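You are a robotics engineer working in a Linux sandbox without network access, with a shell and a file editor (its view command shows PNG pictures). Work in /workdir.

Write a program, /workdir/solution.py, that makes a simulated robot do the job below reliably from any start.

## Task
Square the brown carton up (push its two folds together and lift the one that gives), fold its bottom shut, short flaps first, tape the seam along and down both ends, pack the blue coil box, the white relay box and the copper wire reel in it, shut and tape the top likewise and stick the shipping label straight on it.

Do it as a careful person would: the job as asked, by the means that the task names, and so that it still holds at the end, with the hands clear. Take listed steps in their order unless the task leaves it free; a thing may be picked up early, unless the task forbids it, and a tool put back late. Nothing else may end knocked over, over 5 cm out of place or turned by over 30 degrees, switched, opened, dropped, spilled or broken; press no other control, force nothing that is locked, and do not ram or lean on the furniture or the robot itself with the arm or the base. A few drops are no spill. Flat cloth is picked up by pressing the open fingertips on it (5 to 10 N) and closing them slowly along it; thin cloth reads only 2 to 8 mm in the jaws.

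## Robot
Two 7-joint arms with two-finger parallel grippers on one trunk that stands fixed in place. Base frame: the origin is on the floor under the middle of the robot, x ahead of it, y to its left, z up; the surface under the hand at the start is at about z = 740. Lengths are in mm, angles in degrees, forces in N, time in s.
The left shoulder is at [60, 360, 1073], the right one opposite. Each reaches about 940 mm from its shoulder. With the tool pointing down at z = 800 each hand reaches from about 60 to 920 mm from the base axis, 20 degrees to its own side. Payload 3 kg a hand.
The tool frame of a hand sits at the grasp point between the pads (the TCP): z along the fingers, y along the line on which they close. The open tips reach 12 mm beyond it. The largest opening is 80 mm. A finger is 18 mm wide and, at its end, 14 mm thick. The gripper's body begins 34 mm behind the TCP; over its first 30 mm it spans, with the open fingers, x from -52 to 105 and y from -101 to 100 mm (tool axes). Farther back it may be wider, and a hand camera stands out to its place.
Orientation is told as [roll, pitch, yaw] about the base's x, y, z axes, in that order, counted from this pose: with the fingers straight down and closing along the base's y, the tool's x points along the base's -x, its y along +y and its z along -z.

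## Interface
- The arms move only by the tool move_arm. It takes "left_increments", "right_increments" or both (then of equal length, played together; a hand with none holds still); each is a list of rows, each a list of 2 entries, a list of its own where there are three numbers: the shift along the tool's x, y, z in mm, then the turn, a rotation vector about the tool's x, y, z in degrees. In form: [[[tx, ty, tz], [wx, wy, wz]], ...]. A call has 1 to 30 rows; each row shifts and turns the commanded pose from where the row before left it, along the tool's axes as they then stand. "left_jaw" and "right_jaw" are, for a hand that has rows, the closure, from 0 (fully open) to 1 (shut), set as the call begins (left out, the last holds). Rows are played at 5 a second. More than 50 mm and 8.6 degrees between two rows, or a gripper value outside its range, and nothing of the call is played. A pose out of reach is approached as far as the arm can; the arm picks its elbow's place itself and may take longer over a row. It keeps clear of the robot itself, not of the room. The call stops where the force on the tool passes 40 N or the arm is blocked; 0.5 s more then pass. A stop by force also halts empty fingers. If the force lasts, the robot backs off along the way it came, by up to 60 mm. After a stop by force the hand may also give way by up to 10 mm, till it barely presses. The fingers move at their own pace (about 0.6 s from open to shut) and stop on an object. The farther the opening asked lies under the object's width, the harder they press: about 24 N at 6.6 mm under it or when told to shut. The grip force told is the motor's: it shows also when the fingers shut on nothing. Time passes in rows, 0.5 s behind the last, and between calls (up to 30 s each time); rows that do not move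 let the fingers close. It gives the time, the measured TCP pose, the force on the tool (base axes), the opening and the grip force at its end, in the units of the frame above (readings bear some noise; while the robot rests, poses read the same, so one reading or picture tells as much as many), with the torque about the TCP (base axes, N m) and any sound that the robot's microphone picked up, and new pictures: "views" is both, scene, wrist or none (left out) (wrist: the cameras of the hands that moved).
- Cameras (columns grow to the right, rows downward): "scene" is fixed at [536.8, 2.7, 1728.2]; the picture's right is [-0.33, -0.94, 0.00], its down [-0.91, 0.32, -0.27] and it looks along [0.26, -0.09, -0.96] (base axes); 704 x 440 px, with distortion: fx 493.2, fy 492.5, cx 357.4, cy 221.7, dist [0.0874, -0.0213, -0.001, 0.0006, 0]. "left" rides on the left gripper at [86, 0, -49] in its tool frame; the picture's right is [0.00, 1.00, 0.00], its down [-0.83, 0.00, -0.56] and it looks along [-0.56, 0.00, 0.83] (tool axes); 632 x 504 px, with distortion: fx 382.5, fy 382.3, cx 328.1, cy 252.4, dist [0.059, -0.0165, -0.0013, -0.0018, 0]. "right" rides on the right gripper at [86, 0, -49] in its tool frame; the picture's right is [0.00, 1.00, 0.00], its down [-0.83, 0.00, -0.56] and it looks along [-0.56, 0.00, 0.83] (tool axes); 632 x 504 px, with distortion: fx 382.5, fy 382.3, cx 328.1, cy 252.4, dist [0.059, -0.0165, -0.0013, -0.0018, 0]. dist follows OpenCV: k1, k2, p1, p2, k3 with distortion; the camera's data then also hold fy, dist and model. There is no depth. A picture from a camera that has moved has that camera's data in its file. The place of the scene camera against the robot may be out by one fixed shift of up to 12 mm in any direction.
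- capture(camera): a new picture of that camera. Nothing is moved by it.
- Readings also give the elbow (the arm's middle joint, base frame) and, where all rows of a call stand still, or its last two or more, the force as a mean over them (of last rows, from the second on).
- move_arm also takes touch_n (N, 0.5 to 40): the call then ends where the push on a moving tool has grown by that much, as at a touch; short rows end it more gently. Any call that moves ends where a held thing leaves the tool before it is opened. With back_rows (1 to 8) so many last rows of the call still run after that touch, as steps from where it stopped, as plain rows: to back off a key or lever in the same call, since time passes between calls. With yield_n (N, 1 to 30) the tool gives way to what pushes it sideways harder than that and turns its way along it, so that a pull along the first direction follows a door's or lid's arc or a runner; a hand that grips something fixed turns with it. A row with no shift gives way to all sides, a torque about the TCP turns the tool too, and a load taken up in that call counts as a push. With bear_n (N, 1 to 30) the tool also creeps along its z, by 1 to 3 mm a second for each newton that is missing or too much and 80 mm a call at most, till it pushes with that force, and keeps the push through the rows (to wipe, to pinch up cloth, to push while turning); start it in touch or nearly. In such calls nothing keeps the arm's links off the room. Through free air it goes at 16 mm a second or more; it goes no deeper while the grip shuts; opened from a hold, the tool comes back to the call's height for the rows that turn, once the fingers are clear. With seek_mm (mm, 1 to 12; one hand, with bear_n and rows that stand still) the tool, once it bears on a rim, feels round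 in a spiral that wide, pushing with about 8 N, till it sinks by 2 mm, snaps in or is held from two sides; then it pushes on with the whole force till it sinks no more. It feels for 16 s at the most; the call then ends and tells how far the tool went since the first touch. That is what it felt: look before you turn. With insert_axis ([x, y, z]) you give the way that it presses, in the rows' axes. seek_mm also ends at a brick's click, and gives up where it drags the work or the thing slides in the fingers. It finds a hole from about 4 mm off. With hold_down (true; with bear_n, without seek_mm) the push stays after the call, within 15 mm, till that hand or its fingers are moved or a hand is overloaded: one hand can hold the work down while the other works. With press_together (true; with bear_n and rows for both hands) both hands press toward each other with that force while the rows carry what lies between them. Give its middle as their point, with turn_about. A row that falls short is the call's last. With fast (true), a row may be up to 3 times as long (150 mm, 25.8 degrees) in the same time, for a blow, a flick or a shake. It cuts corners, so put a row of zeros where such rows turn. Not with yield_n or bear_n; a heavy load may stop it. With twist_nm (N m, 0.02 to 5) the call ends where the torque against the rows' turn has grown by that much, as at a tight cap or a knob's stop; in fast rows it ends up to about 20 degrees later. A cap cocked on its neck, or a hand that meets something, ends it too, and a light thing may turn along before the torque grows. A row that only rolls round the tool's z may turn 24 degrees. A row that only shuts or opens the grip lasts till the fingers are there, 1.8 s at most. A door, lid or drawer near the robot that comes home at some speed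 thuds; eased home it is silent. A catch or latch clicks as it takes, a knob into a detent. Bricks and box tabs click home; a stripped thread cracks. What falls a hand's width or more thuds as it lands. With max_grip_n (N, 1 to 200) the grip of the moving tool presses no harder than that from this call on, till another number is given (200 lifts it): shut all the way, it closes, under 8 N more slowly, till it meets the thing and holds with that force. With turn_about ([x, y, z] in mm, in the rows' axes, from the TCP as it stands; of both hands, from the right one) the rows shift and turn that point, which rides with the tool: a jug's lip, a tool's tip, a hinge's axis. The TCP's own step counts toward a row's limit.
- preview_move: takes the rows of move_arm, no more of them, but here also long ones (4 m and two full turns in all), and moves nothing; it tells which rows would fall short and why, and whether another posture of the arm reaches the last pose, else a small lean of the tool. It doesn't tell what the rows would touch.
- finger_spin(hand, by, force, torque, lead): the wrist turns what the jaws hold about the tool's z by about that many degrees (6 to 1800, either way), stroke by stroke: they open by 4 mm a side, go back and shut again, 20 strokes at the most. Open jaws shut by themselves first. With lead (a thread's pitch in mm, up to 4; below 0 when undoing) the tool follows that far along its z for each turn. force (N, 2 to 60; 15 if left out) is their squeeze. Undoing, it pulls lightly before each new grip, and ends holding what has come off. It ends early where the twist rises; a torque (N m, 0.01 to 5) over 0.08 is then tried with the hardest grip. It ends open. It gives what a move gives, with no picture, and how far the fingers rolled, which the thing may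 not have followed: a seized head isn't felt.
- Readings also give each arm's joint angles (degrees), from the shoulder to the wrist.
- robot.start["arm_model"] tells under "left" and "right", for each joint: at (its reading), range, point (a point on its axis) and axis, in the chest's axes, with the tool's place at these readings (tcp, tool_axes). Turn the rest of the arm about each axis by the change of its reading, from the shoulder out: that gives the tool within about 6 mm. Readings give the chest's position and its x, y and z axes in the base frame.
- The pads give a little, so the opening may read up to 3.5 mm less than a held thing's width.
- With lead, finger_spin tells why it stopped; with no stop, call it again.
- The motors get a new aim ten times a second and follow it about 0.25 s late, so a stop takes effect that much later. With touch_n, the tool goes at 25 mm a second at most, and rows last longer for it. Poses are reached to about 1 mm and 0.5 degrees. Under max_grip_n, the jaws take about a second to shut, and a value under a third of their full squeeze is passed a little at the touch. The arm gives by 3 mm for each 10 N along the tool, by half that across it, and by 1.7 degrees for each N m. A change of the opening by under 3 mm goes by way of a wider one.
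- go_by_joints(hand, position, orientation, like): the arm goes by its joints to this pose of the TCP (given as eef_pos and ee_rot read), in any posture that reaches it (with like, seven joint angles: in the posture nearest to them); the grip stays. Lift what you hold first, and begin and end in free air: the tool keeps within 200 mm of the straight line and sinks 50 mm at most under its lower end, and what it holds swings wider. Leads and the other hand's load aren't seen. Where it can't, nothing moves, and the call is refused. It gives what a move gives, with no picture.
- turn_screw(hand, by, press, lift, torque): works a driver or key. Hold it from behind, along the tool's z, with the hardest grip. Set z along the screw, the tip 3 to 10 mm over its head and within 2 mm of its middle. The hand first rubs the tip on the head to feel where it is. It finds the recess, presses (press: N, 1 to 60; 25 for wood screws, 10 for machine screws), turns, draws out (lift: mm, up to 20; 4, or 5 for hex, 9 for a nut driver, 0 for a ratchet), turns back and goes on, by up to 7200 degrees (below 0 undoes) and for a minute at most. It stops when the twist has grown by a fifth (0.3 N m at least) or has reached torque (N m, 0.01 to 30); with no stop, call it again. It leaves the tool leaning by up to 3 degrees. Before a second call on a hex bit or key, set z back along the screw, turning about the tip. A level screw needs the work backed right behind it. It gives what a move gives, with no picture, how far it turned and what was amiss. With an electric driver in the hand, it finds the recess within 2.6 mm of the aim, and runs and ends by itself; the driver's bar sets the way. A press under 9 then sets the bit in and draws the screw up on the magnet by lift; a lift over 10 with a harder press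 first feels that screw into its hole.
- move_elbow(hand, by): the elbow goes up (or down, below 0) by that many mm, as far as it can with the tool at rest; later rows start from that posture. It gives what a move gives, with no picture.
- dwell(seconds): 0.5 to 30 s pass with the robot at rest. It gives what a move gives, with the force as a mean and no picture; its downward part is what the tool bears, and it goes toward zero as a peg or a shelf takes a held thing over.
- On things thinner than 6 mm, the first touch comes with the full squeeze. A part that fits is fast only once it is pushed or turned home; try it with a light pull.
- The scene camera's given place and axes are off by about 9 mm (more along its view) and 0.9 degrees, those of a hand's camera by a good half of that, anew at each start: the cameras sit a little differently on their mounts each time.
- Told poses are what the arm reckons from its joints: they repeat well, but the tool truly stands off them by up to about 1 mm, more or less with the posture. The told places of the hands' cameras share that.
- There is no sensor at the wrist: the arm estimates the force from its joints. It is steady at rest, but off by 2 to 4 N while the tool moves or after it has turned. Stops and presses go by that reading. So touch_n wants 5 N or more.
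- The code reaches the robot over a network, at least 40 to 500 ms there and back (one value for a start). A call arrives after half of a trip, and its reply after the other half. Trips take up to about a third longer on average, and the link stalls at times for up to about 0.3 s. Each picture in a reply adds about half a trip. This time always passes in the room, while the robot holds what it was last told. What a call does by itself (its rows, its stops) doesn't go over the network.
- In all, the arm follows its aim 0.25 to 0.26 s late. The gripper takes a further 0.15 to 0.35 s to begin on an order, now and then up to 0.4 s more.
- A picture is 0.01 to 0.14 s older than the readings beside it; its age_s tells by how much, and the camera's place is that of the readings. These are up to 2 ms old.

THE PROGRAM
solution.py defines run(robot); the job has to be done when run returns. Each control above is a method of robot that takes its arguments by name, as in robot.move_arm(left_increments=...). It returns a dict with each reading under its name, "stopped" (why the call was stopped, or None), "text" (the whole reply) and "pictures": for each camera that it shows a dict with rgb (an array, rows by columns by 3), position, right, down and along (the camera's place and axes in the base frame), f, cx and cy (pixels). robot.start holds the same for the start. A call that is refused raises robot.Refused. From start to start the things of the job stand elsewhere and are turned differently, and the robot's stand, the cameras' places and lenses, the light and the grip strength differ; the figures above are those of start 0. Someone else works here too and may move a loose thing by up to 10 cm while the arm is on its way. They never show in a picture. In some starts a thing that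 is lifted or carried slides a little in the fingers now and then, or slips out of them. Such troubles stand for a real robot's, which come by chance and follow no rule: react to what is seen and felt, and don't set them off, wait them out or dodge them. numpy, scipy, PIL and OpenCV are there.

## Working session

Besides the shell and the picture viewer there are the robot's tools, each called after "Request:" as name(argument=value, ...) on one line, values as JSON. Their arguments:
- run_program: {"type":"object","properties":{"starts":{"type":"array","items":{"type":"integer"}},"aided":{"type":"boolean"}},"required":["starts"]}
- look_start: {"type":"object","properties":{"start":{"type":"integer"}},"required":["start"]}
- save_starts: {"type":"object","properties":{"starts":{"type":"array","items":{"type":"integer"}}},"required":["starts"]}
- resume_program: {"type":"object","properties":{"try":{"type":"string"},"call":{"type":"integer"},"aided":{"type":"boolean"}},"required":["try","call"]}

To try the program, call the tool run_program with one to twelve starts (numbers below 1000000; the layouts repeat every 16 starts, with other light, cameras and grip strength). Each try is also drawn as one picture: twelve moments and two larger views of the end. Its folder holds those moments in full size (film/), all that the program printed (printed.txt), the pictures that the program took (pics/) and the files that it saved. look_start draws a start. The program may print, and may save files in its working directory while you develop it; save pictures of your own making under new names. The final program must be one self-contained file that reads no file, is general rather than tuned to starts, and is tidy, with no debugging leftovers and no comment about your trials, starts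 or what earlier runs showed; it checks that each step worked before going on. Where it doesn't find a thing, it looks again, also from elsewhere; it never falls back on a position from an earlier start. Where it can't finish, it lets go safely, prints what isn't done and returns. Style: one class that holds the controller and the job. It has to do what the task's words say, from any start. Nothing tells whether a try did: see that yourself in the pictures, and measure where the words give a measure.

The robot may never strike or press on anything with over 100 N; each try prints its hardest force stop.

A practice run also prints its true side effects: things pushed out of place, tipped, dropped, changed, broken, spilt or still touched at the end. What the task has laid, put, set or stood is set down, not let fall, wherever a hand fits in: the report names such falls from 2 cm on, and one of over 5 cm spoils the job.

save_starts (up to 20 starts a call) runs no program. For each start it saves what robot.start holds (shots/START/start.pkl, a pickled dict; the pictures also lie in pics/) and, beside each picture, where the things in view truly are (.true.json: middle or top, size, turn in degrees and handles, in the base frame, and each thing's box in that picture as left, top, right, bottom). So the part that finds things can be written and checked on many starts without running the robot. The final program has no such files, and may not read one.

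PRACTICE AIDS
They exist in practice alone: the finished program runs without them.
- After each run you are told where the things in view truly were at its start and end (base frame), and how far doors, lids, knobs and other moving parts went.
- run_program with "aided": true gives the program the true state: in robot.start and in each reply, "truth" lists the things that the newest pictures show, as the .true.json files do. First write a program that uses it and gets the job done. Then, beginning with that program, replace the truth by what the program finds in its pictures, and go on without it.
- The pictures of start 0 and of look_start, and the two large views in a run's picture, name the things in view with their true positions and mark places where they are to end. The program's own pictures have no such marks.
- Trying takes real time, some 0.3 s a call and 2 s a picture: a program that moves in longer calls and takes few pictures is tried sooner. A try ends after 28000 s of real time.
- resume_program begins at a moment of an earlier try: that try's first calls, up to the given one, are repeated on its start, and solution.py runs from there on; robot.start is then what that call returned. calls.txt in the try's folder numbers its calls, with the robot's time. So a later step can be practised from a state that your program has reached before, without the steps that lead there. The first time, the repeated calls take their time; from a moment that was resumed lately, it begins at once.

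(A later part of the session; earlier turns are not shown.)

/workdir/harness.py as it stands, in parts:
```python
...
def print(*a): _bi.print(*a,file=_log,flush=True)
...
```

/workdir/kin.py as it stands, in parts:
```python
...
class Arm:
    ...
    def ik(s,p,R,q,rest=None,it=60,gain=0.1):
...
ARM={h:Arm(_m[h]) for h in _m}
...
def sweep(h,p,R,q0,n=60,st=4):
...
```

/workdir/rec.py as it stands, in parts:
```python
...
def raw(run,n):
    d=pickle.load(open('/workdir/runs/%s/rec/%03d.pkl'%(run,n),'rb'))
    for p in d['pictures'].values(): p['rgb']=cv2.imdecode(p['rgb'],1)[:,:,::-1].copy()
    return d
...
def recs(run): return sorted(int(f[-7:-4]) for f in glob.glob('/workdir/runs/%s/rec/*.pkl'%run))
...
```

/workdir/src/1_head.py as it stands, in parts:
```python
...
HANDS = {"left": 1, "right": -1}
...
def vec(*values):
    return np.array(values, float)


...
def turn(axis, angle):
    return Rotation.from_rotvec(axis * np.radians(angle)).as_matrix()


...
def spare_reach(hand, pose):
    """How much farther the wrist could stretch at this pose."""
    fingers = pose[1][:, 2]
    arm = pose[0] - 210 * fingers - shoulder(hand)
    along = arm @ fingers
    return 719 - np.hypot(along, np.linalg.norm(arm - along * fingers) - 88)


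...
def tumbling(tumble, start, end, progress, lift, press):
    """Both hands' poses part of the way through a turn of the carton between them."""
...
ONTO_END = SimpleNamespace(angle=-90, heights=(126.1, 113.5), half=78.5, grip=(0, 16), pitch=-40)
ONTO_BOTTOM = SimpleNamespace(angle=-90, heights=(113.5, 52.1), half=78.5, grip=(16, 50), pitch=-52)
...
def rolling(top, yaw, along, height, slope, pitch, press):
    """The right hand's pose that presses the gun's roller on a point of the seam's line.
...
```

```bash
cd /workdir && ./py - <<'EOF'
from rec import *
import kin
r=raw('059_start14',259)['readings']; q=vec(*r['right_joint angles'])
for top_z,yaw,droop in ((844.75,-34,0),(844.75,-34,6),(844.75,-26,6),(918.3,-30,0),(918.3,-26,6)):
  for name,pt in (('far',(115,-46,90,85,9)),('top-108',(-108,0,0,46,10)),('corner',(-135,10,-90,28,0)),('near-47',(-115,-47,-90,15,9))):
    p,R=rolling(vec(680,-127,top_z),yaw,*pt); R=R@turn(Y,droop).T
    S=kin.sweep('right',p,R,q if name!='far' else vec(-26.9, 40.8, 34.7, 92.6, 98.5, 50.1, 40.3),16,6)
    print(top_z,yaw,droop,name, '|'.join('y%d z%d j5=%d j6=%d m%d'%(*el[1:],qq[4],qq[5],m) for qq,el,m in S[3:28:4]))
EOF
grep -h "roll r\|roll_tape r" runs/059_start{15,7}/log.txt | grep -o "r\[[^]]*\]\|LIM.=[0-9-]*\|el[0-9]*" | tr '\n' ' ' | cut -c1-1500
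```

```text
844.75 -34 0 far y-320 z1276 j5=123 j6=72 m40|y-359 z1278 j5=116 j6=66 m47|y-398 z1272 j5=110 j6=59 m53|y-439 z1259 j5=103 j6=51 m56|y-482 z1233 j5=95 j6=41 m48|y-521 z1195 j5=84 j6=31 m38|y-550 z1147 j5=70 j6=21 m26
844.75 -34 0 top-108 y-340 z1378 j5=150 j6=60 m13|y-379 z1368 j5=148 j6=56 m15|y-446 z1333 j5=147 j6=48 m16|y-507 z1274 j5=147 j6=40 m16|y-551 z1202 j5=149 j6=32 m14|y-575 z1128 j5=155 j6=26 m8|y-583 z1058 j5=162 j6=21 m1
844.75 -34 0 corner y-308 z1375 j5=162 j6=65 m1|y-330 z1371 j5=161 j6=64 m2|y-375 z1354 j5=158 j6=60 m5|y-439 z1309 j5=155 j6=55 m8|y-497 z1241 j5=154 j6=48 m9|y-539 z1159 j5=155 j6=41 m8|y-561 z1074 j5=158 j6=35 m5
844.75 -34 0 near-47 y-259 z1330 j5=161 j6=78 m2|y-294 z1323 j5=157 j6=75 m6|y-339 z1305 j5=153 j6=72 m10|y-397 z1270 j5=149 j6=66 m14|y-459 z1212 j5=145 j6=58 m18|y-512 z1136 j5=142 j6=48 m21|y-546 z1053 j5=142 j6=39 m11
844.75 -34 6 far y-313 z1283 j5=119 j6=66 m44|y-351 z1286 j5=113 j6=60 m50|y-388 z1281 j5=108 j6=53 m55|y-428 z1270 j5=101 j6=45 m58|y-470 z1247 j5=93 j6=36 m51|y-510 z1211 j5=82 j6=26 m41|y-541 z1167 j5=68 j6=16 m30
844.75 -34 6 top-108 y-330 z1383 j5=157 j6=53 m6|y-363 z1376 j5=156 j6=51 m7|y-431 z1346 j5=156 j6=45 m7|y-493 z1293 j5=157 j6=39 m6|y-540 z1225 j5=161 j6=34 m2|y-570 z1151 j5=166 j6=30 m-2|y-584 z1077 j5=172 j6=27 m-8
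844.75 -34 6 corner y-304 z1379 j5=171 j6=61 m-7|y-322 z1376 j5=170 j6=60 m-6|y-363 z1362 j5=168 j6=59 m-4|y-427 z1321 j5=166 j6=55 m-2|y-487 z1255 j5=164 j6=51 m0|y-532 z1172 j5=164 j6=47 m0|y-559 z1083 j5=165 j6=43 m-1
844.75 -34 6 near-47 y-254 z1334 j5=170 j6=76 m-6|y-287 z1327 j5=166 j6=75 m-2|y-330 z1310 j5=162 j6=73 m1|y-387 z1276 j5=158 j6=68 m5|y-450 z1218 j5=153 j6=62 m10|y-506 z1141 j5=150 j6=55 m13|y-543 z1055 j5=148 j6=47 m11
844.75 -26 6 far y-310 z1264 j5=113 j6=72 m50|y-348 z1267 j5=106 j6=65 m57|y-385 z1263 j5=99 j6=58 m58|y-424 z1252 j5=90 j6=50 m55|y-463 z1231 j5=80 j6=41 m48|y-500 z1198 j5=68 j6=32 m39|y-529 z1160 j5=52 j6=24 m29
844.75 -26 6 top-108 y-599 z1091 j5=166 j6=15 m-2|y-589 z1147 j5=156 j6=18 m7|y-568 z1210 j5=147 j6=23 m16|y-530 z1276 j5=142 j6=31 m21|y-472 z1335 j5=140 j6=40 m23|y-398 z1375 j5=140 j6=50 m23|y-315 z1389 j5=143 j6=60 m20
844.75 -26 6 corner y-591 z1092 j5=159 j6=30 m4|y-568 z1172 j5=154 j6=35 m9|y-528 z1251 j5=151 j6=42 m12|y-470 z1319 j5=151 j6=49 m12|y-398 z1367 j5=153 j6=57 m10|y-328 z1386 j5=156 j6=63 m7|y-313 z1388 j5=157 j6=65 m6
844.75 -26 6 near-47 y-283 z1341 j5=154 j6=78 m9|y-316 z1334 j5=151 j6=75 m12|y-362 z1318 j5=148 j6=71 m15|y-423 z1283 j5=144 j6=64 m19|y-488 z1224 j5=140 j6=55 m23|y-543 z1148 j5=139 j6=45 m24|y-577 z1065 j5=140 j6=35 m13
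918.3 -30 0 far y-323 z1299 j5=116 j6=71 m47|y-357 z1300 j5=111 j6=65 m52|y-391 z1296 j5=105 j6=59 m58|y-428 z1286 j5=98 j6=52 m62|y-468 z1265 j5=89 j6=43 m55|y-507 z1231 j5=78 j6=33 m45|y-538 z1189 j5=64 j6=24 m34
918.3 -30 0 top-108 y-591 z1112 j5=172 j6=15 m-8|y-584 z1166 j5=161 j6=17 m2|y-567 z1224 j5=152 j6=21 m11|y-537 z1285 j5=145 j6=27 m18|y-488 z1340 j5=142 j6=36 m21|y-431 z1377 j5=141 j6=44 m22|y-389 z1390 j5=141 j6=49 m22
918.3 -30 0 corner y-579 z1123 j5=167 j6=28 m-3|y-562 z1197 j5=161 j6=31 m2|y-530 z1270 j5=156 j6=36 m7|y-482 z1332 j5=154 j6=42 m9|y-427 z1373 j5=153 j6=48 m10|y-387 z1389 j5=154 j6=52 m9|y-365 z1394 j5=154 j6=54 m9
918.3 -30 0 near-47 y-309 z1374 j5=154 j6=69 m9|y-330 z1370 j5=153 j6=67 m10|y-369 z1357 j5=151 j6=63 m12|y-433 z1320 j5=148 j6=56 m15|y-496 z1258 j5=146 j6=48 m17|y-543 z1179 j5=146 j6=39 m17|y-571 z1097 j5=150 j6=31 m13
918.3 -26 6 far y-316 z1295 j5=109 j6=69 m54|y-349 z1297 j5=103 j6=63 m60|y-382 z1294 j5=97 j6=57 m65|y-417 z1285 j5=89 j6=50 m62|y-455 z1267 j5=80 j6=42 m55|y-493 z1238 j5=68 j6=33 m46|y-524 z1201 j5=53 j6=24 m37
918.3 -26 6 top-108 y-597 z1140 j5=179 j6=13 m-15|y-587 z1188 j5=168 j6=14 m-4|y-570 z1238 j5=157 j6=17 m6|y-542 z1290 j5=148 j6=22 m15|y-500 z1339 j5=142 j6=29 m21|y-448 z1374 j5=140 j6=37 m23|y-408 z1390 j5=139 j6=42 m24
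918.3 -26 6 corner y-593 z1139 j5=172 j6=28 m-8|y-573 z1211 j5=166 j6=30 m-2|y-540 z1279 j5=160 j6=34 m3|y-494 z1337 j5=157 j6=39 m6|y-444 z1374 j5=155 j6=44 m8|y-407 z1390 j5=155 j6=47 m8|y-382 z1396 j5=155 j6=50 m8
918.3 -26 6 near-47 y-314 z1380 j5=156 j6=68 m7|y-330 z1378 j5=155 j6=67 m8|y-371 z1367 j5=153 j6=63 m10|y-440 z1330 j5=150 j6=56 m13|y-506 z1267 j5=148 j6=48 m15|y-555 z1189 j5=149 j6=40 m14|y-585 z1106 j5=152 j6=33 m11
r[ 831 -205 1054] el1270 r[ 814 -197 1053] el1282 r[ 811 -196 1069] el1291 r[ 811 -196 1088] el1299 r[ 651 -108 1104] el1376 r[ 506  -30 1077] el1396 r[430  11 988] el1387 r[440   6 990] el1387 r[440   6 970] el1380 r[441   6 954] el1373 r[ 484  -17 1016] el1389 r[ 498  -25 1028] el1390 r[ 507  -30 1034] el1389 r[ 434  -47 1138] el1379 r[ 811 -214  980] el1263 r[ 795 -206  981] el1274 r[ 792 -204  996] el1284 r[ 792 -204 1016] el1293 r[ 640 -102 1031] el1363 r[ 504  -12 1005] el1383 r[430  36 916] LIM5=161 el1351 r[440  30 918] LIM5=159 el1353 r[440  29 899] LIM5=158 el1340 r[440  29 883] LIM5=157 el1329 r[480   2 945] el1362 r[494  -6 956] el1365 r[ 429  -24 1066] el1395 r[ 838 -217 1054] el1275 r[ 821 -207 1054] el1287 r[ 818 -206 1069] el1295 r[ 818 -205 1089] el1302 r[ 662 -112 1106] el1376 r[ 520  -28 1080] el1395 r[445  15 991] LIM5=157 el1386 r[454  11 991] el1385 r[455  10 972] el1379 r[455  10 956] el1373 r[ 498  -15 1018] el1388 r[ 513  -25 1030] el1389 r[ 447  -44 1139] el1389 r[ 803 -220  980] el1270 r[ 787 -210  979] el1279 r[ 784 -207  994] el1289 r[ 784 -207 1014] el1297 r[ 634 -105 1031] el1366 r[ 499  -13 1004] el1384 r[426  36 915] LIM5=163 el1353 r[435  30 916] LIM5=161 el1352 r[436  30 897] LIM5=160 el1340 r[435  30 881] LIM5=159 el1329 r[476   2 943] el1363 r[491  -8 956] el1367 r[ 424  -23 1065] LIM5=157 el1394 
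```

```bash
cd /workdir && ./show.py 059_start1 -a 332-353 | cut -c1-170; ./show.py 059_start1 -a 235-250 | grep -v "atgrip\|upright" | cut -c1-170;  ./show.py 059_start12 -a 122-136 | cut -c1-150;  ./show.py 059_start12 -a 234-252 | grep -v "atgrip\|upright"| cut -c1-150
```

```text
--- 059_start1
332 902.0 stick_label>take_label l[740 203 823] e0.9 F[1 2 1] w43.7
333 903.6 stick_label>take_label l[783 189 824] e1.0 F[-1 1 2] w43.7
334 905.7 grip>grip l[785 188 833] e10.5 F[1 2 9] w2.0
335 909.1 stick_label>take_label l[782 190 954] e0.8 F[1 0 -2] w0.4 PIC
335 !inhand label [-0.2 -4.7 46]
336 912.8 stick_label l[688 -93 928] e1.8 F[0 2 -1] w0.4
337 915.8 stick_label l[662 -74 868] e1.9 F[1 2 2] w0.4 PIC
337 !inhand label [0.3 21.8 37.6]
338 919.7 stick_label r[766 -146 879] e0.3 F[2 4 0] w16.0
339 922.5 stick_label r[723 -116 859] e3.9 F[1 3 6] w16.0
340 924.2 stick_label l[662 -74 874] e2.0 F[1 1 0] w14.4
341 926.6 stick_label l[630 -52 874] e1.8 F[-1 2 0] w14.4
342 928.3 stick_label l[687 66 958] e1.9 F[1 2 1] w14.4
343 930.7 stick_label r[699 -100 859] e3.9 F[0 4 6] w16.0
344 933.0 stick_label r[678 -86 859] e4.0 F[1 2 6] w16.0
345 935.4 stick_label r[658 -72 859] e4.0 F[0 2 9] w16.0
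346 936.9 stick_label r[658 -72 969] e0.4 F[3 4 -2] w16.0
347 939.5 labelled>view_l[662 73 1000] e115.4 F[1 1 1] w14.4 LIM6=-32 r[638 -172 1023] e171.4 F[2 3 0] w16.0 PIC
FAILED stick the label on left hand out of reach, approached as far as the arm can
351 942.9 let_go>rise l[661 72 1009] e11.5 F[-1 2 1] w14.4 LIM6=-33
Taking the left hand away: left hand out of reach, approached as far as the arm can
352 943.9 let_go>rise r[638 -172 1042] e0.8 F[3 4 -1] w16.0
353 945.0 take_label>view_l[659 72 1010] e105.3 F[0 2 0] w14.4 LIM6=-32 r[633 -196 1052] e136.3 F[2 2 -1] w16.0 PIC
FAILED stick the label on left hand out of reach, approached as far as the arm can
--- 059_start1
235 648.0 grip>grip l[698 192 774] e1.0 F[1 0 1] w49.5
236 649.9 pack>rise l[698 193 940] e0.8 F[1 2 -3] w49.5
237 652.9 pack l[684 84 941] e273.2 F[0 0 -2] w0.0 thud STOP stopped in row 11 (left hand): the held thing left the tool; the commanded pose is now the measured
FAILED pack the reel stopped in row 11 (left hand): the held thing left the tool; the commanded pose is now the measured one
241 656.6 grip>grip l[684 86 941] e1.6 F[0 0 0] w40.2
242 657.9 let_go>rise l[683 86 1000] e1.4 F[-1 0 0] w40.2
243 658.8 let_go>rise r[370 -540 1051] e0.8 F[0 0 0] w56.2
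244 661.7 align>view_l[607 83 1101] e2.1 F[-2 1 0] w40.2 r[607 -320 1100] e1.1 F[2 0 1] w56.2 PIC
245 666.0 pack>park r[370 -539 1030] e0.7 F[1 0 1] w56.2 PIC
246 670.3 pack>pick l[638 178 870] e1.4 F[1 1 0] w72.2 PIC
 spot reel L None err None [692 116 177]
247 672.0 look_again>rise l[638 178 999] e2.2 F[2 2 0] w72.2
248 677.2 find>park l[369 541 1029] e2.0 F[-2 -3 0] w72.2 r[370 -539 1030] e0.9 F[2 0 0] w56.2 PIC
 spot reel S [692.2 114.1 0] sc0.82 sh0.83 err [0.2 -1.9 0]
FAILED pack the reel the reel isn't where it was
--- 059_start12
122 334.7 roll_tape>roll r[512 -26 1030] e4.1 F[-8 4 -7] w22.2 T0.81 el1389 snap
123 337.5 seal>roll_tape r[445 -46 1139] e3.1 F[-1 1 -8] w21.8 T0.07 el1381
124 340.0 seal>roll_tape l[607 81 1101] e0.5 F[-3 4 4] w39.8
125 346.8 seal>put_gun_back r[783 -446 1037] e58.2 F[-1 1 -3] w0.0 thud STOP stopped in row 30 (right hand): the held thing left the tool; the command
FAILED shut and tape the bottom stopped in row 30 (right hand): the held thing left the tool; the commanded pose is now the measured one
129 348.0 let_go>rise l[607 82 1121] e0.9 F[0 4 3] w39.8
130 349.7 grip>grip r[783 -446 1037] e0.2 F[0 1 -2] w40.2
131 350.6 let_go>rise r[782 -446 1056] e1.1 F[-1 0 -2] w40.2
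132 353.9 taped>view_l[607 81 1101] e0.4 F[-1 5 3] w39.8 r[608 -321 1102] e0.4 F[2 0 0] w40.2 PIC
 bottom up srl [672 -90 -32 88 83 86 84 92] sc0.77 sh0.86 err [0 -0.6 0.5 -0.9] bbf=90 btf=1 fbf=90 ftf=0 lbf=90 ltf=0 lw=87 rbf=90 rtf=0
132 !tape 1.00
133 356.8 seal>taped l[544 2 990] e1.6 F[-1 4 4] w39.8 r[782 -191 987] e1.4 F[3 -1 0] w40.2 PIC
133 !tape 1.00
133 !tape 1.00
134 357.9 taped>rise l[545 4 1050] e0.7 F[-2 6 4] w39.8 r[782 -191 1049] e1.5 F[3 0 -1] w40.2
== 5 turn it over call 134 t 357.9 cpu 35
135 360.6 turn_over>view_l[607 81 1102] e0.6 F[-2 4 4] w39.8 r[608 -320 1102] e1.4 F[1 0 -2] w40.2 PIC
 bottom up srl [672 -90 -32 88 82 86 84 86] sc0.84 sh0.86 err [-0 -0.4 0.5 -0.9] bbf=90 btf=1 fbf=90 ftf=0 lbf=90 ltf=0 lw=87 rbf=90
136 364.3 turn_over>tumble l[712 14 884] e2.3 F[-3 7 3] w43.7 r[595 -174 884] e0.7 F[3 0 0] w44.1
--- 059_start12
234 623.8 look_again>find r[560 -481 1060] e1.0 F[0 0 -2] w60.1 PIC
 spot tape gun R None err None None
235 627.8 find>park r[370 -540 1030] e0.6 F[1 0 -1] w60.1 PIC
236 630.6 look_again>find r[561 -200 1059] e0.9 F[-1 -2 -3] w60.1 PIC
 spot tape gun R None err None None
237 634.4 find>park r[370 -541 1030] e1.0 F[2 2 -2] w60.1 PIC
238 636.8 look_again>find r[561 -560 1059] e1.3 F[1 -1 -1] w60.1 PIC
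 spot tape gun R [949 -262 108.7] sc0.25 sh0.45 err None
239 639.9 find>park r[370 -540 1030] e0.3 F[1 0 -2] w60.1 PIC
FAILED shut and tape the top the tape gun isn't where it was
243 641.7 let_go>rise l[603 -86 1000] e1.2 F[-2 5 2] w44.1
244 642.4 let_go>rise r[371 -540 1050] e0.8 F[-2 0 -2] w60.1
245 645.1 taped>view_l[606 81 1101] e1.5 F[-2 5 3] w44.1 r[608 -321 1100] e1.7 F[2 0 -2] w60.1 PIC
245 !tape 0.00
246 648.1 shut>fold_right_flap r[679 -168 893] e1.2 F[3 0 0] w40.2
247 649.9 shut>fold_right_flap r[682 -163 859] e3.1 F[0 0 9] w40.2
248 652.4 seal>shut l[613 -69 890] e2.2 F[-2 6 2] w44.1
249 654.8 seal>shut l[602 -86 859] e10.6 F[-8 8 22] w44.1
250 657.9 seal>shut r[608 -321 1100] e1.1 F[2 -1 -1] w40.2 PIC
251 660.8 seal>take_gun r[561 -499 1049] e1.6 F[-1 2 -2] w40.2
252 662.5 take_gun>pick r[560 -500 1050] e485.4 F[0 1 -2] w40.2 PIC
FAILED shut and tape the top move_arm was refused: row 18 steps farther than a row can; nothing moved
```

```bash
cd /workdir && ./py rec.py 059_start12 3 0.9 126 128 132:r 239:s 238:r 236:r; ./py - <<'EOF'
from rec import *
for n in (126,132,239):
    print([t for t in raw('059_start12',n)['truth'] if 'gun' in t['name']])
for n in (337,347): print(raw('059_start1',n)['readings']['left_joint angles'],raw('059_start1',n)['readings']['left_elbow'])
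for n in recs('059_start15')[-4:]: print(n,raw('059_start15',n)['readings']['left_joint angles'])
EOF
grep -n "def tracks_along" -A32 src/1_head.py
```

```text
[{'name': 'red tape gun', 'centre': [955.0, -261.0, 767.0], 'size': [307.0, 125.0, 58.0], 'yaw': -68.0, 'tilt': 176, 'foot_top_z': [727.0, 808.0], 'handles': [[936.0, -168.0, 761.0]]}]
[]
[]
[10.9, 46.8, 21.8, 92.3, -110.2, 5.5, 3.3] [332.2, 276.9, 1232.9]
[26.9, 32.3, -7.0, 81.8, -162.1, -32.9, 82.4] [277.0, 260.9, 1296.1]
268 [14.3, 45.4, 20.8, 78.2, -71.0, 55.1, 10.9]
270 [14.5, 47.4, 26.3, 93.1, -107.2, 14.1, 4.2]
280 [-35.2, 11.0, 63.3, 110.1, -1.1, 55.1, -42.6]
281 [-60.9, -36.0, 30.2, 155.3, 20.7, 58.4, -46.7]
197:def tracks_along(paths, step, degrees, rest):
198-    """Each hand's poses row by row along its path, all passing their waypoints together."""
199-    length = max(map(len, paths.values()))
200-    paths = {hand: path + path[-1:] * (length - len(path)) for hand, path in paths.items()}
201-    tracks = {hand: path[:1] for hand, path in paths.items()}
202-    for leg in range(1, length):
203-        legs = {hand: vec(*increments(path[leg - 1:leg + 1])[0]) for hand, path in paths.items()}
204-        count = int(np.ceil(max(max(np.linalg.norm(shift) / step, np.linalg.norm(spin) / degrees)
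205-                                for shift, spin in legs.values()) - 1e-6))
206-        for (hand, (shift, spin)), row in product(legs.items(), range(1, count + 1)):
207-            position, rotation = paths[hand][leg - 1]
208-            share = row / count
209-            pose = position + rotation @ shift * share, rotation @ turn(spin, share)
210-            tracks[hand].append(within_reach(hand, pose, 4) if row < count else pose)
211-    return {hand: track + track[-1:] * max(rest, len(track) == 1) for hand, track in tracks.items()}
212-
213-
214-def increments(poses):
215-    """The shift and the turn from each pose to the next, in the tool's axes."""
216-    return [[(a[1].T @ (b[0] - a[0])).tolist(), Rotation.from_matrix(a[1].T @ b[1]).as_rotvec(True).tolist()]
217-            for a, b in zip(poses, poses[1:])]
218-
219-
220-def solve(residuals, start, prior, spread, noise):
221-    """Robust Gauss-Newton steps on residuals in pixels, with a Gaussian prior."""
222-    x = start.copy()
223-    for _ in range(3):
224-        r = residuals(x)
225-        slope = np.column_stack([(residuals(x + step) - r) / 0.01 for step in 0.01 * np.eye(len(x))])
226-        weighted = slope.T / (1 + (r / noise) ** 2) / 4
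227-        x -= np.linalg.solve(weighted @ slope + np.diag(spread ** -2.0),
228-                             weighted @ r + (x - prior) / spread ** 2)
229-    return x
```

View /workdir/pics/a.png

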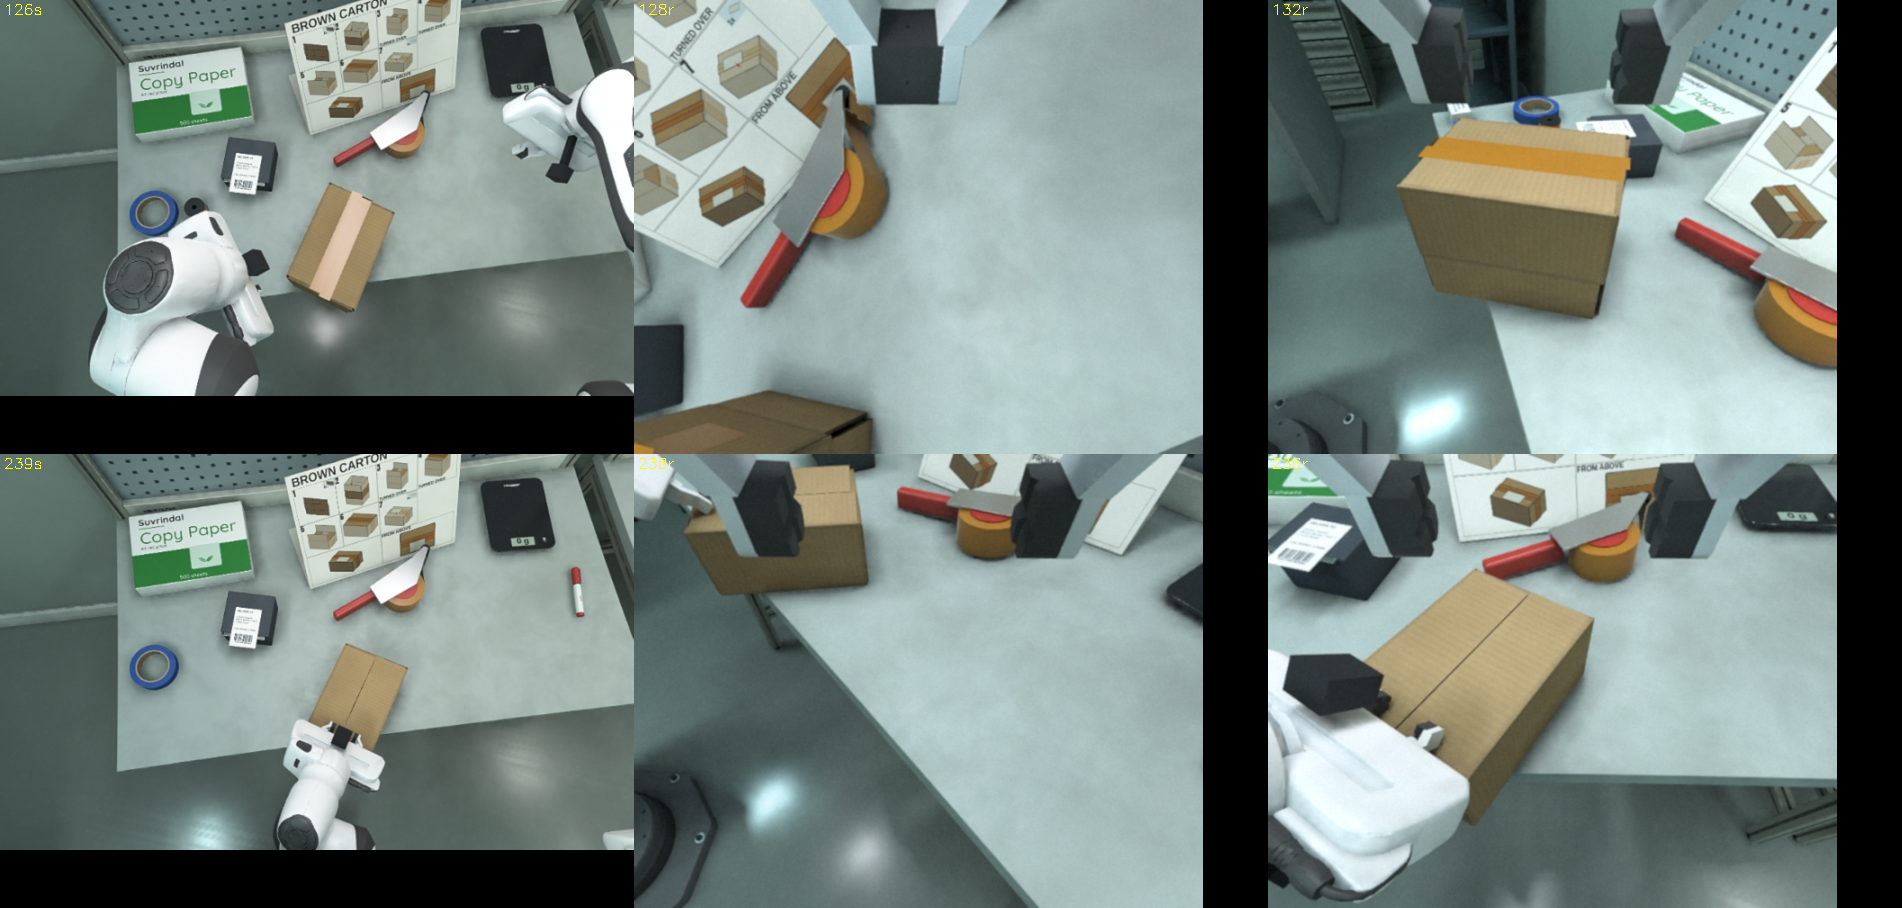

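```bash
cd /workdir && ./show.py 059_start8 -a 153-168 | cut -c1-190; ./show.py 059_start10 -a 43-60 | cut -c1-190;  ./py - <<'EOF'
from rec import *
for run,ns in (('059_start8',(145,146,154,162,168)),('059_start10',(51,52)),('059_start7',(133,141,149,157))):
  for n in recs(run):
    if min(ns)-3<=n<=max(ns): r=raw(run,n)['readings']; print(run,n,vec(*r['left_joint angles']).round(),vec(*r['left_elbow']).round(),vec(*r['right_joint angles']).round(),vec(*r['right_elbow']).round())
EOF
grep -n "def tumbling" -B12 -A20 src/1_head.py; grep -n "def view_carton" -B14 -A32 src/3_vision.py
```

```text
--- 059_start8
153 403.1 turn_over>tumble l[638 -46 1013] e0.9 F[-2 -2 -2] w44.0 r[640 -324 1013] e1.5 F[-2 2 -1] w44.0
154 405.9 tumble>view_l[606 81 1101] e0.8 F[-2 0 -2] w44.0 r[609 -322 1101] e2.1 F[-2 1 -1] w44.0 PIC
 bottom up srl [660 -185 0 88 84 84 82 111] sc0.88 sh0.85 err [0.3 0.4 0.5 -0] bbf=90 btf=1 fbf=90 ftf=0 lbf=89 ltf=0 lw=87 rbf=89
155 409.2 turn_over>tumble l[662 -74 885] e0.3 F[-2 0 0] w44.0 r[662 -298 884] e2.0 F[-1 1 1] w44.0
156 410.2 turn_over>tumble l[663 -86 885] e1.1 F[0 0 -1] w44.0 r[663 -286 884] e2.1 F[-1 0 0] w44.0
157 411.9 turn_over>tumble l[664 -93 885] e4.7 F[-3 9 0] w44.0 r[664 -280 884] e7.0 F[-1 -9 0] w44.0
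158 419.6 turn_over>tumble l[629 -93 868] e4.4 F[-2 5 -3] w44.0 r[628 -279 867] e5.8 F[-3 -5 -1] w44.0
159 421.0 turn_over>tumble l[629 -92 856] e5.0 F[-1 6 -1] w44.0 r[628 -279 856] e5.7 F[-4 -3 4] w43.6
160 422.2 turn_over>tumble l[628 -74 855] e1.3 F[-2 -2 -2] w44.0 r[627 -298 854] e2.2 F[-3 5 -3] w44.0
161 423.5 turn_over>tumble l[627 -47 984] e0.3 F[-2 0 -3] w44.0 r[627 -325 984] e2.3 F[-4 4 -3] w44.0
162 426.1 tumble>view_l[607 82 1101] e1.1 F[-2 -1 -2] w44.0 r[608 -322 1101] e1.4 F[-1 1 -2] w44.0 PIC
 on end srl [647 -189 -2 93 -1 1 0 3] sc0.89 sh0.81 err [0.3 -2.8 -3.5 -0.2] bbf=90 btf=0 fbf=90 ftf=0 rbf=89 rtf=0
163 429.7 turn_over>tumble l[671 -78 906] e1.3 F[-2 0 -1] w44.0 r[662 -302 904] e2.4 F[0 0 0] w44.0 LIM1=-158
164 430.7 turn_over>tumble l[668 -90 907] e2.2 F[-2 0 -1] w44.0 r[663 -291 905] e2.5 F[0 1 0] w44.0 LIM1=-157
165 432.1 turn_over>tumble l[665 -96 906] e7.0 F[-2 6 1] w44.0 r[663 -283 905] e5.1 F[0 -4 2] w44.0 LIM1=-156
Turning the carton: left hand out of reach, approached as far as the arm can
166 433.3 turn_over>tumble l[664 -75 906] e1.7 F[-2 0 -1] w44.0 r[663 -303 905] e3.2 F[0 1 0] w44.0 LIM1=-158
167 434.9 turn_over>tumble l[664 -48 1037] e2.4 F[-2 0 -1] w44.0 r[664 -331 1035] e2.3 F[0 1 0] w44.0 LIM1=-161
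168 437.2 tumble>view_l[606 79 1103] e2.9 F[0 0 -2] w44.0 r[608 -319 1101] e2.2 F[-2 1 -1] w44.0 PIC
 upright srl [710 -195 -1 89 15 -8 1 3] sc0.81 sh0.51 err [61.4 -5.3 -61.5 1.2] bbf=90 btf=0 fbf=90 ftf=0 rbf=89 rtf=0
 upright srl [710 -195 -1 89 15 -8 1 3] sc0.81 sh0.51 err [61.4 -5.3 -61.5 1.2] bbf=90 btf=0 fbf=90 ftf=0 rbf=89 rtf=0
 upright srl [710 -195 -1 89 15 -8 1 3] sc0.81 sh0.51 err [61.4 -5.3 -61.5 1.2] bbf=90 btf=0 fbf=90 ftf=0 rbf=89 rtf=0
 upright srl [710 -195 -1 90 15 -8 1 3] sc0.64 sh0.51 err [61.4 -5.3 -61.5 1.2] bbf=90 btf=0 fbf=90 ftf=0 rbf=89 rtf=0
 upright srl [710 -195 -1 90 15 -9 1 15] sc0.54 sh0.46 err [61.2 -6 -61.5 0.8] bbf=90 btf=0 fbf=90 ftf=0 rbf=89 rtf=0
 upright srl [710 -195 -1 89 11 -8 62 3] sc0.65 sh0.50 err [60.5 -5.4 -61.5 1.2] bbf=90 btf=0 fbf=90 ftf=0 rbf=89 rtf=0
 upright srl [710 -195 -1 89 65 -8 62 3] sc0.65 sh0.45 err [60.5 -5.4 -61.5 1.2] bbf=90 btf=0 fbf=90 ftf=0 rbf=89 rtf=0
 upright srl [710 -195 -1 89 90 -8 91 3] sc0.59 sh0.44 err [60.6 -5.4 -61.5 1.2] bbf=90 btf=0 fbf=90 ftf=0 rbf=89 rtf=0
FAILED turn it over the isn't seen upright
--- 059_start10
 43 140.1 square_up>view_l[607 81 1102] e0.4 F[1 2 0] w55.7 r[607 -323 1100] e2.3 F[0 3 2] w50.4 PIC
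 lying srl [628 -14 16 77 0 0 0 0] sc0.88 sh0.93 err [0.3 -0.1 -0.3] bbf=0 btf=0 fbf=0 ftf=0 lbf=0 ltf=0 lw=77 rbf=0 rtf=0
== 3 stand it up call 43 t 140.1 cpu 26
 lying srl [628 -14 16 77 0 0 0 0] sc0.88 sh0.93 err [0.3 -0.1 -0.3] bbf=0 btf=0 fbf=0 ftf=0 lbf=0 ltf=0 lw=77 rbf=0 rtf=0
 44 145.1 stand_up>tumble l[578 96 858] e1.2 F[0 2 4] w43.7 LIM5=162 r[658 -185 857] e1.0 F[-2 2 2] w44.5
 45 146.3 stand_up>tumble l[581 85 858] e1.6 F[2 3 3] w43.7 LIM5=162 r[655 -174 857] e1.1 F[-1 0 2] w44.3
 46 148.3 stand_up>tumble l[584 79 859] e4.9 F[-3 12 7] w43.3 LIM5=162 r[653 -168 859] e6.1 F[2 -7 4] w44.8
 47 154.7 stand_up>tumble l[699 -2 895] e4.7 F[0 8 -1] w43.7 r[698 -259 895] e6.0 F[0 -8 3] w44.3
 48 156.3 stand_up>tumble l[700 -1 884] e6.1 F[0 8 2] w43.9 r[699 -258 884] e5.3 F[0 -7 7] w44.5
 49 157.7 stand_up>tumble l[698 16 884] e1.3 F[-1 -2 -2] w43.7 r[698 -277 882] e1.4 F[0 2 3] w44.5
 50 159.3 stand_up>tumble l[698 43 1013] e0.9 F[0 -1 -2] w43.7 r[698 -305 1012] e2.5 F[0 1 2] w44.5
 51 161.7 tumble>view_l[606 81 1102] e1.0 F[1 0 1] w43.7 r[607 -323 1100] e2.3 F[-2 2 3] w44.5 PIC
 bottom up srl [659 -130 -90 90 1 1 0 -1] sc0.83 sh0.92 err [0.5 0.4 0.5 0.2] bbf=0 btf=0 fbf=0 ftf=0 lbf=0 ltf=0 lw=89 rbf=0 rtf=0
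== 4 shut and tape the bottom call 51 t 161.7 cpu 27
 bottom up srl [659 -130 -90 90 1 1 0 -1] sc0.83 sh0.92 err [0.4 0.4 0.5 0.3] bbf=0 btf=0 fbf=0 ftf=0 lbf=0 ltf=0 lw=89 rbf=0 rtf=0
 bottom up srl [659 -130 -90 90 1 1 0 -1] sc0.83 sh0.92 err [0.4 0.3 0.5 0.3] bbf=0 btf=0 fbf=0 ftf=0 lbf=0 ltf=0 lw=89 rbf=0 rtf=0
 bottom up srl [659 -130 -90 90 1 1 0 -1] sc0.83 sh0.92 err [0.4 0.4 0.5 0.3] bbf=0 btf=0 fbf=0 ftf=0 lbf=0 ltf=0 lw=89 rbf=0 rtf=0
 52 170.1 open_out>align r[580 -134 986] e10.8 F[0 -1 -3] w56.4 LIM1=164
FAILED shut and tape the bottom right hand out of reach, approached as far as the arm can
 56 172.4 let_go>rise l[606 81 1122] e1.0 F[1 2 -1] w43.7
 57 173.4 let_go>rise r[580 -135 1005] e1.4 F[0 -1 -1] w56.4 LIM7=117
 58 178.6 taped>view_l[606 80 1101] e1.2 F[0 1 0] w43.7 r[608 -321 1102] e0.6 F[-1 4 1] w56.4 PIC
 bottom up srl [659 -130 -90 90 1 1 0 -1] sc0.83 sh0.92 err [0.1 0.3 0.5 0.2] bbf=0 btf=0 fbf=0 ftf=0 lbf=0 ltf=0 lw=89 rbf=0 rtf=0
 bottom up srl [659 -130 -90 90 1 1 0 -1] sc0.83 sh0.92 err [0.1 0.3 0.5 0.2] bbf=0 btf=0 fbf=0 ftf=0 lbf=0 ltf=0 lw=89 rbf=0 rtf=0
 bottom up srl [659 -130 -90 90 1 1 0 -1] sc0.83 sh0.92 err [0.1 0.3 0.5 0.2] bbf=0 btf=0 fbf=0 ftf=0 lbf=0 ltf=0 lw=89 rbf=0 rtf=0
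 59 185.9 open_out>align r[580 -132 1002] e26.3 F[-1 -2 -2] w56.4 LIM7=119
FAILED shut and tape the bottom right hand out of reach, approached as far as the arm can
059_start8 142 [-41.  14.  70. 110.  -6.  55. -40.] [ 189.  369. 1373.] [-10.  37. -12.  94.   9.  50. -39.] [ 309. -424. 1275.]
059_start8 143 [-41.  14.  70. 110.  -6.  55. -40.] [ 189.  368. 1373.] [ -2.  -3.   3. 119.  14.  60. -76.] [ 125. -358. 1393.]
059_start8 144 [ -8.  23.  48. 116. -26.  33.   9.] [ 241.  324. 1342.] [   1.   54.    9.   50.   10.   82. -105.] [ 362. -342. 1195.]
059_start8 146 [-37.  12.  66. 110.  -3.  55. -42.] [ 185.  361. 1375.] [ -1.  -3.   2. 119.  14.  60. -76.] [ 124. -359. 1393.]
059_start8 154 [-33.  10.  61. 110.  -0.  55. -43.] [ 179.  352. 1377.] [  2.  -3.  -1. 119.  14.  60. -76.] [ 126. -360. 1393.]
059_start8 162 [ 99.  32. -87. 108.  46.  69. -73.] [ 116.  178. 1339.] [-117.    7.  120.  120.    6.   59.  -71.] [ 125. -390. 1392.]
059_start8 168 [ 98.  31. -86. 107.  45.  69. -71.] [ 118.  183. 1342.] [ -94.  -42.   78.  116.   55.   82. -103.] [ 154. -169. 1320.]
059_start10 51 [-82. -43.  87. 106.  57.  77. -78.] [ 111.  137. 1306.] [  98.   17. -103.  118.   32.   66.  -90.] [ 129. -274. 1380.]
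059_start7 130 [-35.  12.  63. 110.  -2.  56. -42.] [ 184.  356. 1375.] [ 16.  -4. -15. 120.  13.  60. -75.] [ 124. -364. 1393.]
059_start7 131 [ -6.  22.  46. 115. -23.  33.   6.] [ 239.  319. 1343.] [   9.   53.   -8.   50.   23.   83. -110.] [ 360. -324. 1197.]
059_start7 133 [-32.  11.  60. 109.  -1.  56. -43.] [ 183.  353. 1376.] [ 15.  -4. -14. 120.  13.  59. -75.] [ 122. -364. 1394.]
059_start7 141 [-30.  10.  58. 110.   0.  56. -44.] [ 179.  349. 1377.] [ 20.  -4. -19. 120.  12.  60. -75.] [ 123. -366. 1393.]
059_start7 149 [ 98.  34. -88. 106.  48.  71. -73.] [ 117.  169. 1332.] [ 27.  -4. -26. 120.  12.  60. -74.] [ 122. -368. 1393.]
059_start7 157 [ 98.  32. -86. 107.  46.  70. -72.] [ 118.  177. 1337.] [ 18.  -4. -17. 120.  13.  60. -75.] [ 122. -365. 1394.]
266-    """Where the carton is turned between the hands: as near as may be to where it was opened."""
267-    return vec(TURNING[0], np.clip(site[1], *TURNING[1]), 0)
268-
269-
270-def squeezing(point, yaw, half, pitch):
271-    """Both hands' fingertips on two opposite walls, this far to either side of the point."""
272-    s, w = axes(yaw)
273-    down = s * sin(pitch) - Z * cos(pitch)
274-    return [at_tip(point + side * w * half, frame(down * cos(42) - side * w * sin(42), side * w), x=-9)
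275-            for side in HANDS.values()]
276-
277-
278:def tumbling(tumble, start, end, progress, lift, press):
279-    """Both hands' poses part of the way through a turn of the carton between them."""
280-    place, angle = start + (end - start) * progress, tumble.angle * progress
281-    s, w = axes(place[2])
282-    middle = on_table(place, tumble.heights[0] * cos(angle) + tumble.heights[1] * abs(sin(angle)) + lift)
283-    point = middle + turn(w, angle) @ (s * tumble.grip[0] + Z * tumble.grip[1])
284-    return squeezing(point, place[2], tumble.half - press, tumble.pitch - angle)
285-
286-
287-# Turns of the carton between both hands: the angle, the heights of its middle before and after,
288-# half its width, the grip's place (ahead, up) from its middle, and the hands' pitch at first.
289-STAND_UP = SimpleNamespace(angle=90, heights=(78.5, 126.1), half=113.5, grip=(-15, 36.5), pitch=50)
290-SWIVEL = SimpleNamespace(angle=0, heights=(126.1, 0), half=78.5, grip=(-20, 15), pitch=25)
291-ONTO_END = SimpleNamespace(angle=-90, heights=(126.1, 113.5), half=78.5, grip=(0, 16), pitch=-40)
292-ONTO_BOTTOM = SimpleNamespace(angle=-90, heights=(113.5, 52.1), half=78.5, grip=(16, 50), pitch=-52)
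293-
294-
295-def outside_flap(hinge, out, angle, radius, lean, gap=0.0):
296-    """Fingers on the outer face of a flap; while it hangs outward, their side rides its edge."""
297-    along, face = Z * cos(angle) - out * sin(angle), out * cos(angle) + Z * sin(angle)
298-    rotation = leaning(out, lean)
278-                    self.call("capture", camera=camera)
279-            shapes = ([(angle, 0, 0, 0, 0) for angle in (2, 25, 50, 78)] if self.stance == "lying" else
280-                      [(90, short, long, short, long) for short, long in
281-                       ((0, 0), (0, -60), (-60, -60), (65, -60), (65, 40), (90, 90))])
282-            for shape in (self.carton[3:], *shapes):
283-                other = self.spot_carton(list(self.pictures.values()), vec(*self.carton[:3], *shape), 200, 35)
284-                sight = max(sight, other, key=lambda sight: sight.share)
285-                if sight.share > 0.7:
286-                    break
287-        if sight.share < 0.55:
288-            raise RuntimeError(f"the carton isn't seen {self.stance}")
289-        self.carton = sight.place
290-        return self.carton
291-
292:    def view_carton(self, jaws=None):
293-        """Look at the carton from both sides and from above, with both hands off it."""
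294-        self.travel(self.lookout("left"), self.lookout("right"), jaws=jaws, views="both")
295-        return self.find_carton()
296-
297-    def carton_now(self):
298-        """The carton's state from the newest pictures if all cameras have just seen it, or a new view."""
299-        at_lookout = all(np.linalg.norm(self.aim[hand][0] - self.lookout(hand)[0]) < 10 for hand in HANDS)
300-        return self.find_carton() if at_lookout and len(self.pictures) == 3 else self.view_carton()
301-
302-    def gun_seat(self):
303-        """How the gun has shifted and drooped in the right jaws, from that hand's newest picture."""
304-        position, rotation = self.pose("right")
305-
306-        def model(state):
307-            spin = turn(Y, state[3]) @ turn(Z, state[4])
308-            return [position + (part @ spin.T + state[:3]) @ rotation.T for part in HELD_GUN]
309-
310-        fits = [self.refine(model, "card", vec(along, 0, 0, 3, 0), vec(10, 1, 10, 6, 3),
311-                            [self.pictures["right"]], (9, 5, 2)) for along in (0, -9, -18)]
312-        (along, _, deeper, droop, _), share, _ = max(fits, key=lambda fit: fit[1])
313-        if share < 0.45 or abs(along) > 9 or abs(deeper) > 8 or abs(droop) > 13:
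314-            raise RuntimeError("the gun doesn't sit well in the jaws")
315-        return deeper * Z, turn(Y, droop)
316-
317-    def tape_cover(self, start, along, length, normal):
318-        """The share of a line on the carton that the newest pictures show under tape."""
319-        across = np.arange(-60, 61, 4)
320-        grid = (start + np.arange(0, length, 4)[:, None, None] * along
321-                + across[:, None] * axes(self.carton[2])[1])
322-        taped, shown = np.zeros((2, len(grid)), bool)
323-        for picture in self.pictures.values():
324-            colours, seen = self.sample(picture, grid)
```

```bash
cd /workdir; sed -n '/^def spare_reach/,/^def tracks_along/p' src/1_head.py; grep -n "TURNING\|^WORK\|^HOVER" src/*.py; ./py - <<'EOF'
from rec import *
import kin
for y in (-100,-130,-150,-170,-189):
  for x in (630,647):
    st=vec(x,y,-2); 
    o=[]
    for T,s0,e in ((ONTO_END,vec(x+15,y,0),vec(x,y,0)),(ONTO_BOTTOM,st,vec(x+35,y,0))):
        o.append([int(min(spare_reach(h,p) for k,l,pr in ((0,110,-40),(0,0,5),(0,11,5),(.3,11,5),(1,0,5)) for hh,p in zip(HANDS,tumbling(T,s0,e,k,l,pr)) if hh==h)) for h in HANDS])
    print(x,y,o)
p,R=tumbling(ONTO_BOTTOM,vec(647,-189,-2),vec(680,-185,0),0,0,5)[0]
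for q0 in ([99,32,-87,108,46,69,-73],[-33,10,61,110,0,55,-43]):
    q,e,d=kin.ARM['left'].ik(p,R,q0,None,200); print(q,e,d)
EOF
grep -h "LIM" runs/059*/log.txt | sed -E 's/^ *[0-9]+ +[0-9.]+ //' | awk '{n=split($1,a,">"); f=a[n-1]">"a[n]; h=""; for(i=2;i<=NF;i++){ if($i~/^[lr]\[/) h=substr($i,1,1); if($i~/^LIM/){split($i,b,"="); c[f" "h" "b[1]" "(b[2]<0?"-":"+")]++}}} END{for(k in c) print k,c[k]}' | sort
```

```text
def spare_reach(hand, pose):
    """How much farther the wrist could stretch at this pose."""
    fingers = pose[1][:, 2]
    arm = pose[0] - 210 * fingers - shoulder(hand)
    along = arm @ fingers
    return 719 - np.hypot(along, np.linalg.norm(arm - along * fingers) - 88)


def within_reach(hand, pose, spare=10):
    """This pose in free air, drawn in toward the shoulder as far as need be."""
    while spare_reach(hand, pose) < spare:
        pose = shifted(pose, 4 * unit((shoulder(hand) - pose[0]) * vec(1, 1, 0)))
    return pose


def wrist_roll(hand, pose):
    """About the angle of the last joint, which turns from -209 to 119; the arms mirror each other."""
    return wrap(HANDS[hand] * (azimuth(pose[1][:, 1]) - 90 - azimuth(pose[0] - shoulder(hand))), -45)


def tracks_along(paths, step, degrees, rest):
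src/1_head.py:21:HOVER = 115.0  # how far back from a grasp the hand stops to look
src/1_head.py:24:WORK = np.array([680.0, -120.0, -30.0])
src/1_head.py:25:TURNING = (660.0, (-200.0, -130.0))
src/1_head.py:267:    return vec(TURNING[0], np.clip(site[1], *TURNING[1]), 0)
630 -100 [[76, 103], [41, 83]]
647 -100 [[60, 86], [24, 67]]
630 -130 [[67, 100], [32, 80]]
647 -130 [[51, 83], [16, 63]]
630 -150 [[60, 97], [25, 77]]
647 -150 [[44, 81], [9, 60]]
630 -170 [[52, 94], [18, 73]]
647 -170 [[37, 77], [2, 57]]
630 -189 [[45, 90], [11, 69]]
647 -189 [[29, 74], [-4, 53]]
[ 10.3  83.3  49.4  29.9  10.5  92.7 -43.6] 2.662155141203625 0.21971303582887527
[  8.4  86.1  59.8  29.8   0.1  92.4 -41.3] 2.570458087706016 0.2174378370234072
>pack l LIM7 + 1
>roll r LIM4 + 1
>roll r LIM5 + 25
grip>grip l LIM7 + 1
labelled>view_carton l LIM6 - 1
let_go>put_gun_back r LIM5 + 1
let_go>rise l LIM4 + 1
let_go>rise l LIM6 - 3
let_go>rise r LIM1 - 1
let_go>rise r LIM7 + 3
open_out>align r LIM1 + 1
open_out>align r LIM7 + 3
pack>pick l LIM7 + 2
roll_tape>roll r LIM5 + 1
seal>roll_tape r LIM4 + 2
seal>roll_tape r LIM5 + 20
seal>shut l LIM6 - 1
stand_up>tumble l LIM5 + 3
stand_up>tumble l LIM5 - 26
stand_up>tumble r LIM7 - 23
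take_label>view_carton l LIM6 - 3
taped>view_carton r LIM5 + 1
turn_over>tumble l LIM4 + 3
turn_over>tumble l LIM5 - 5
turn_over>tumble l LIM6 - 9
turn_over>tumble r LIM1 - 18
turn_over>tumble r LIM7 - 18
turn_over>view_carton l LIM4 + 1
```

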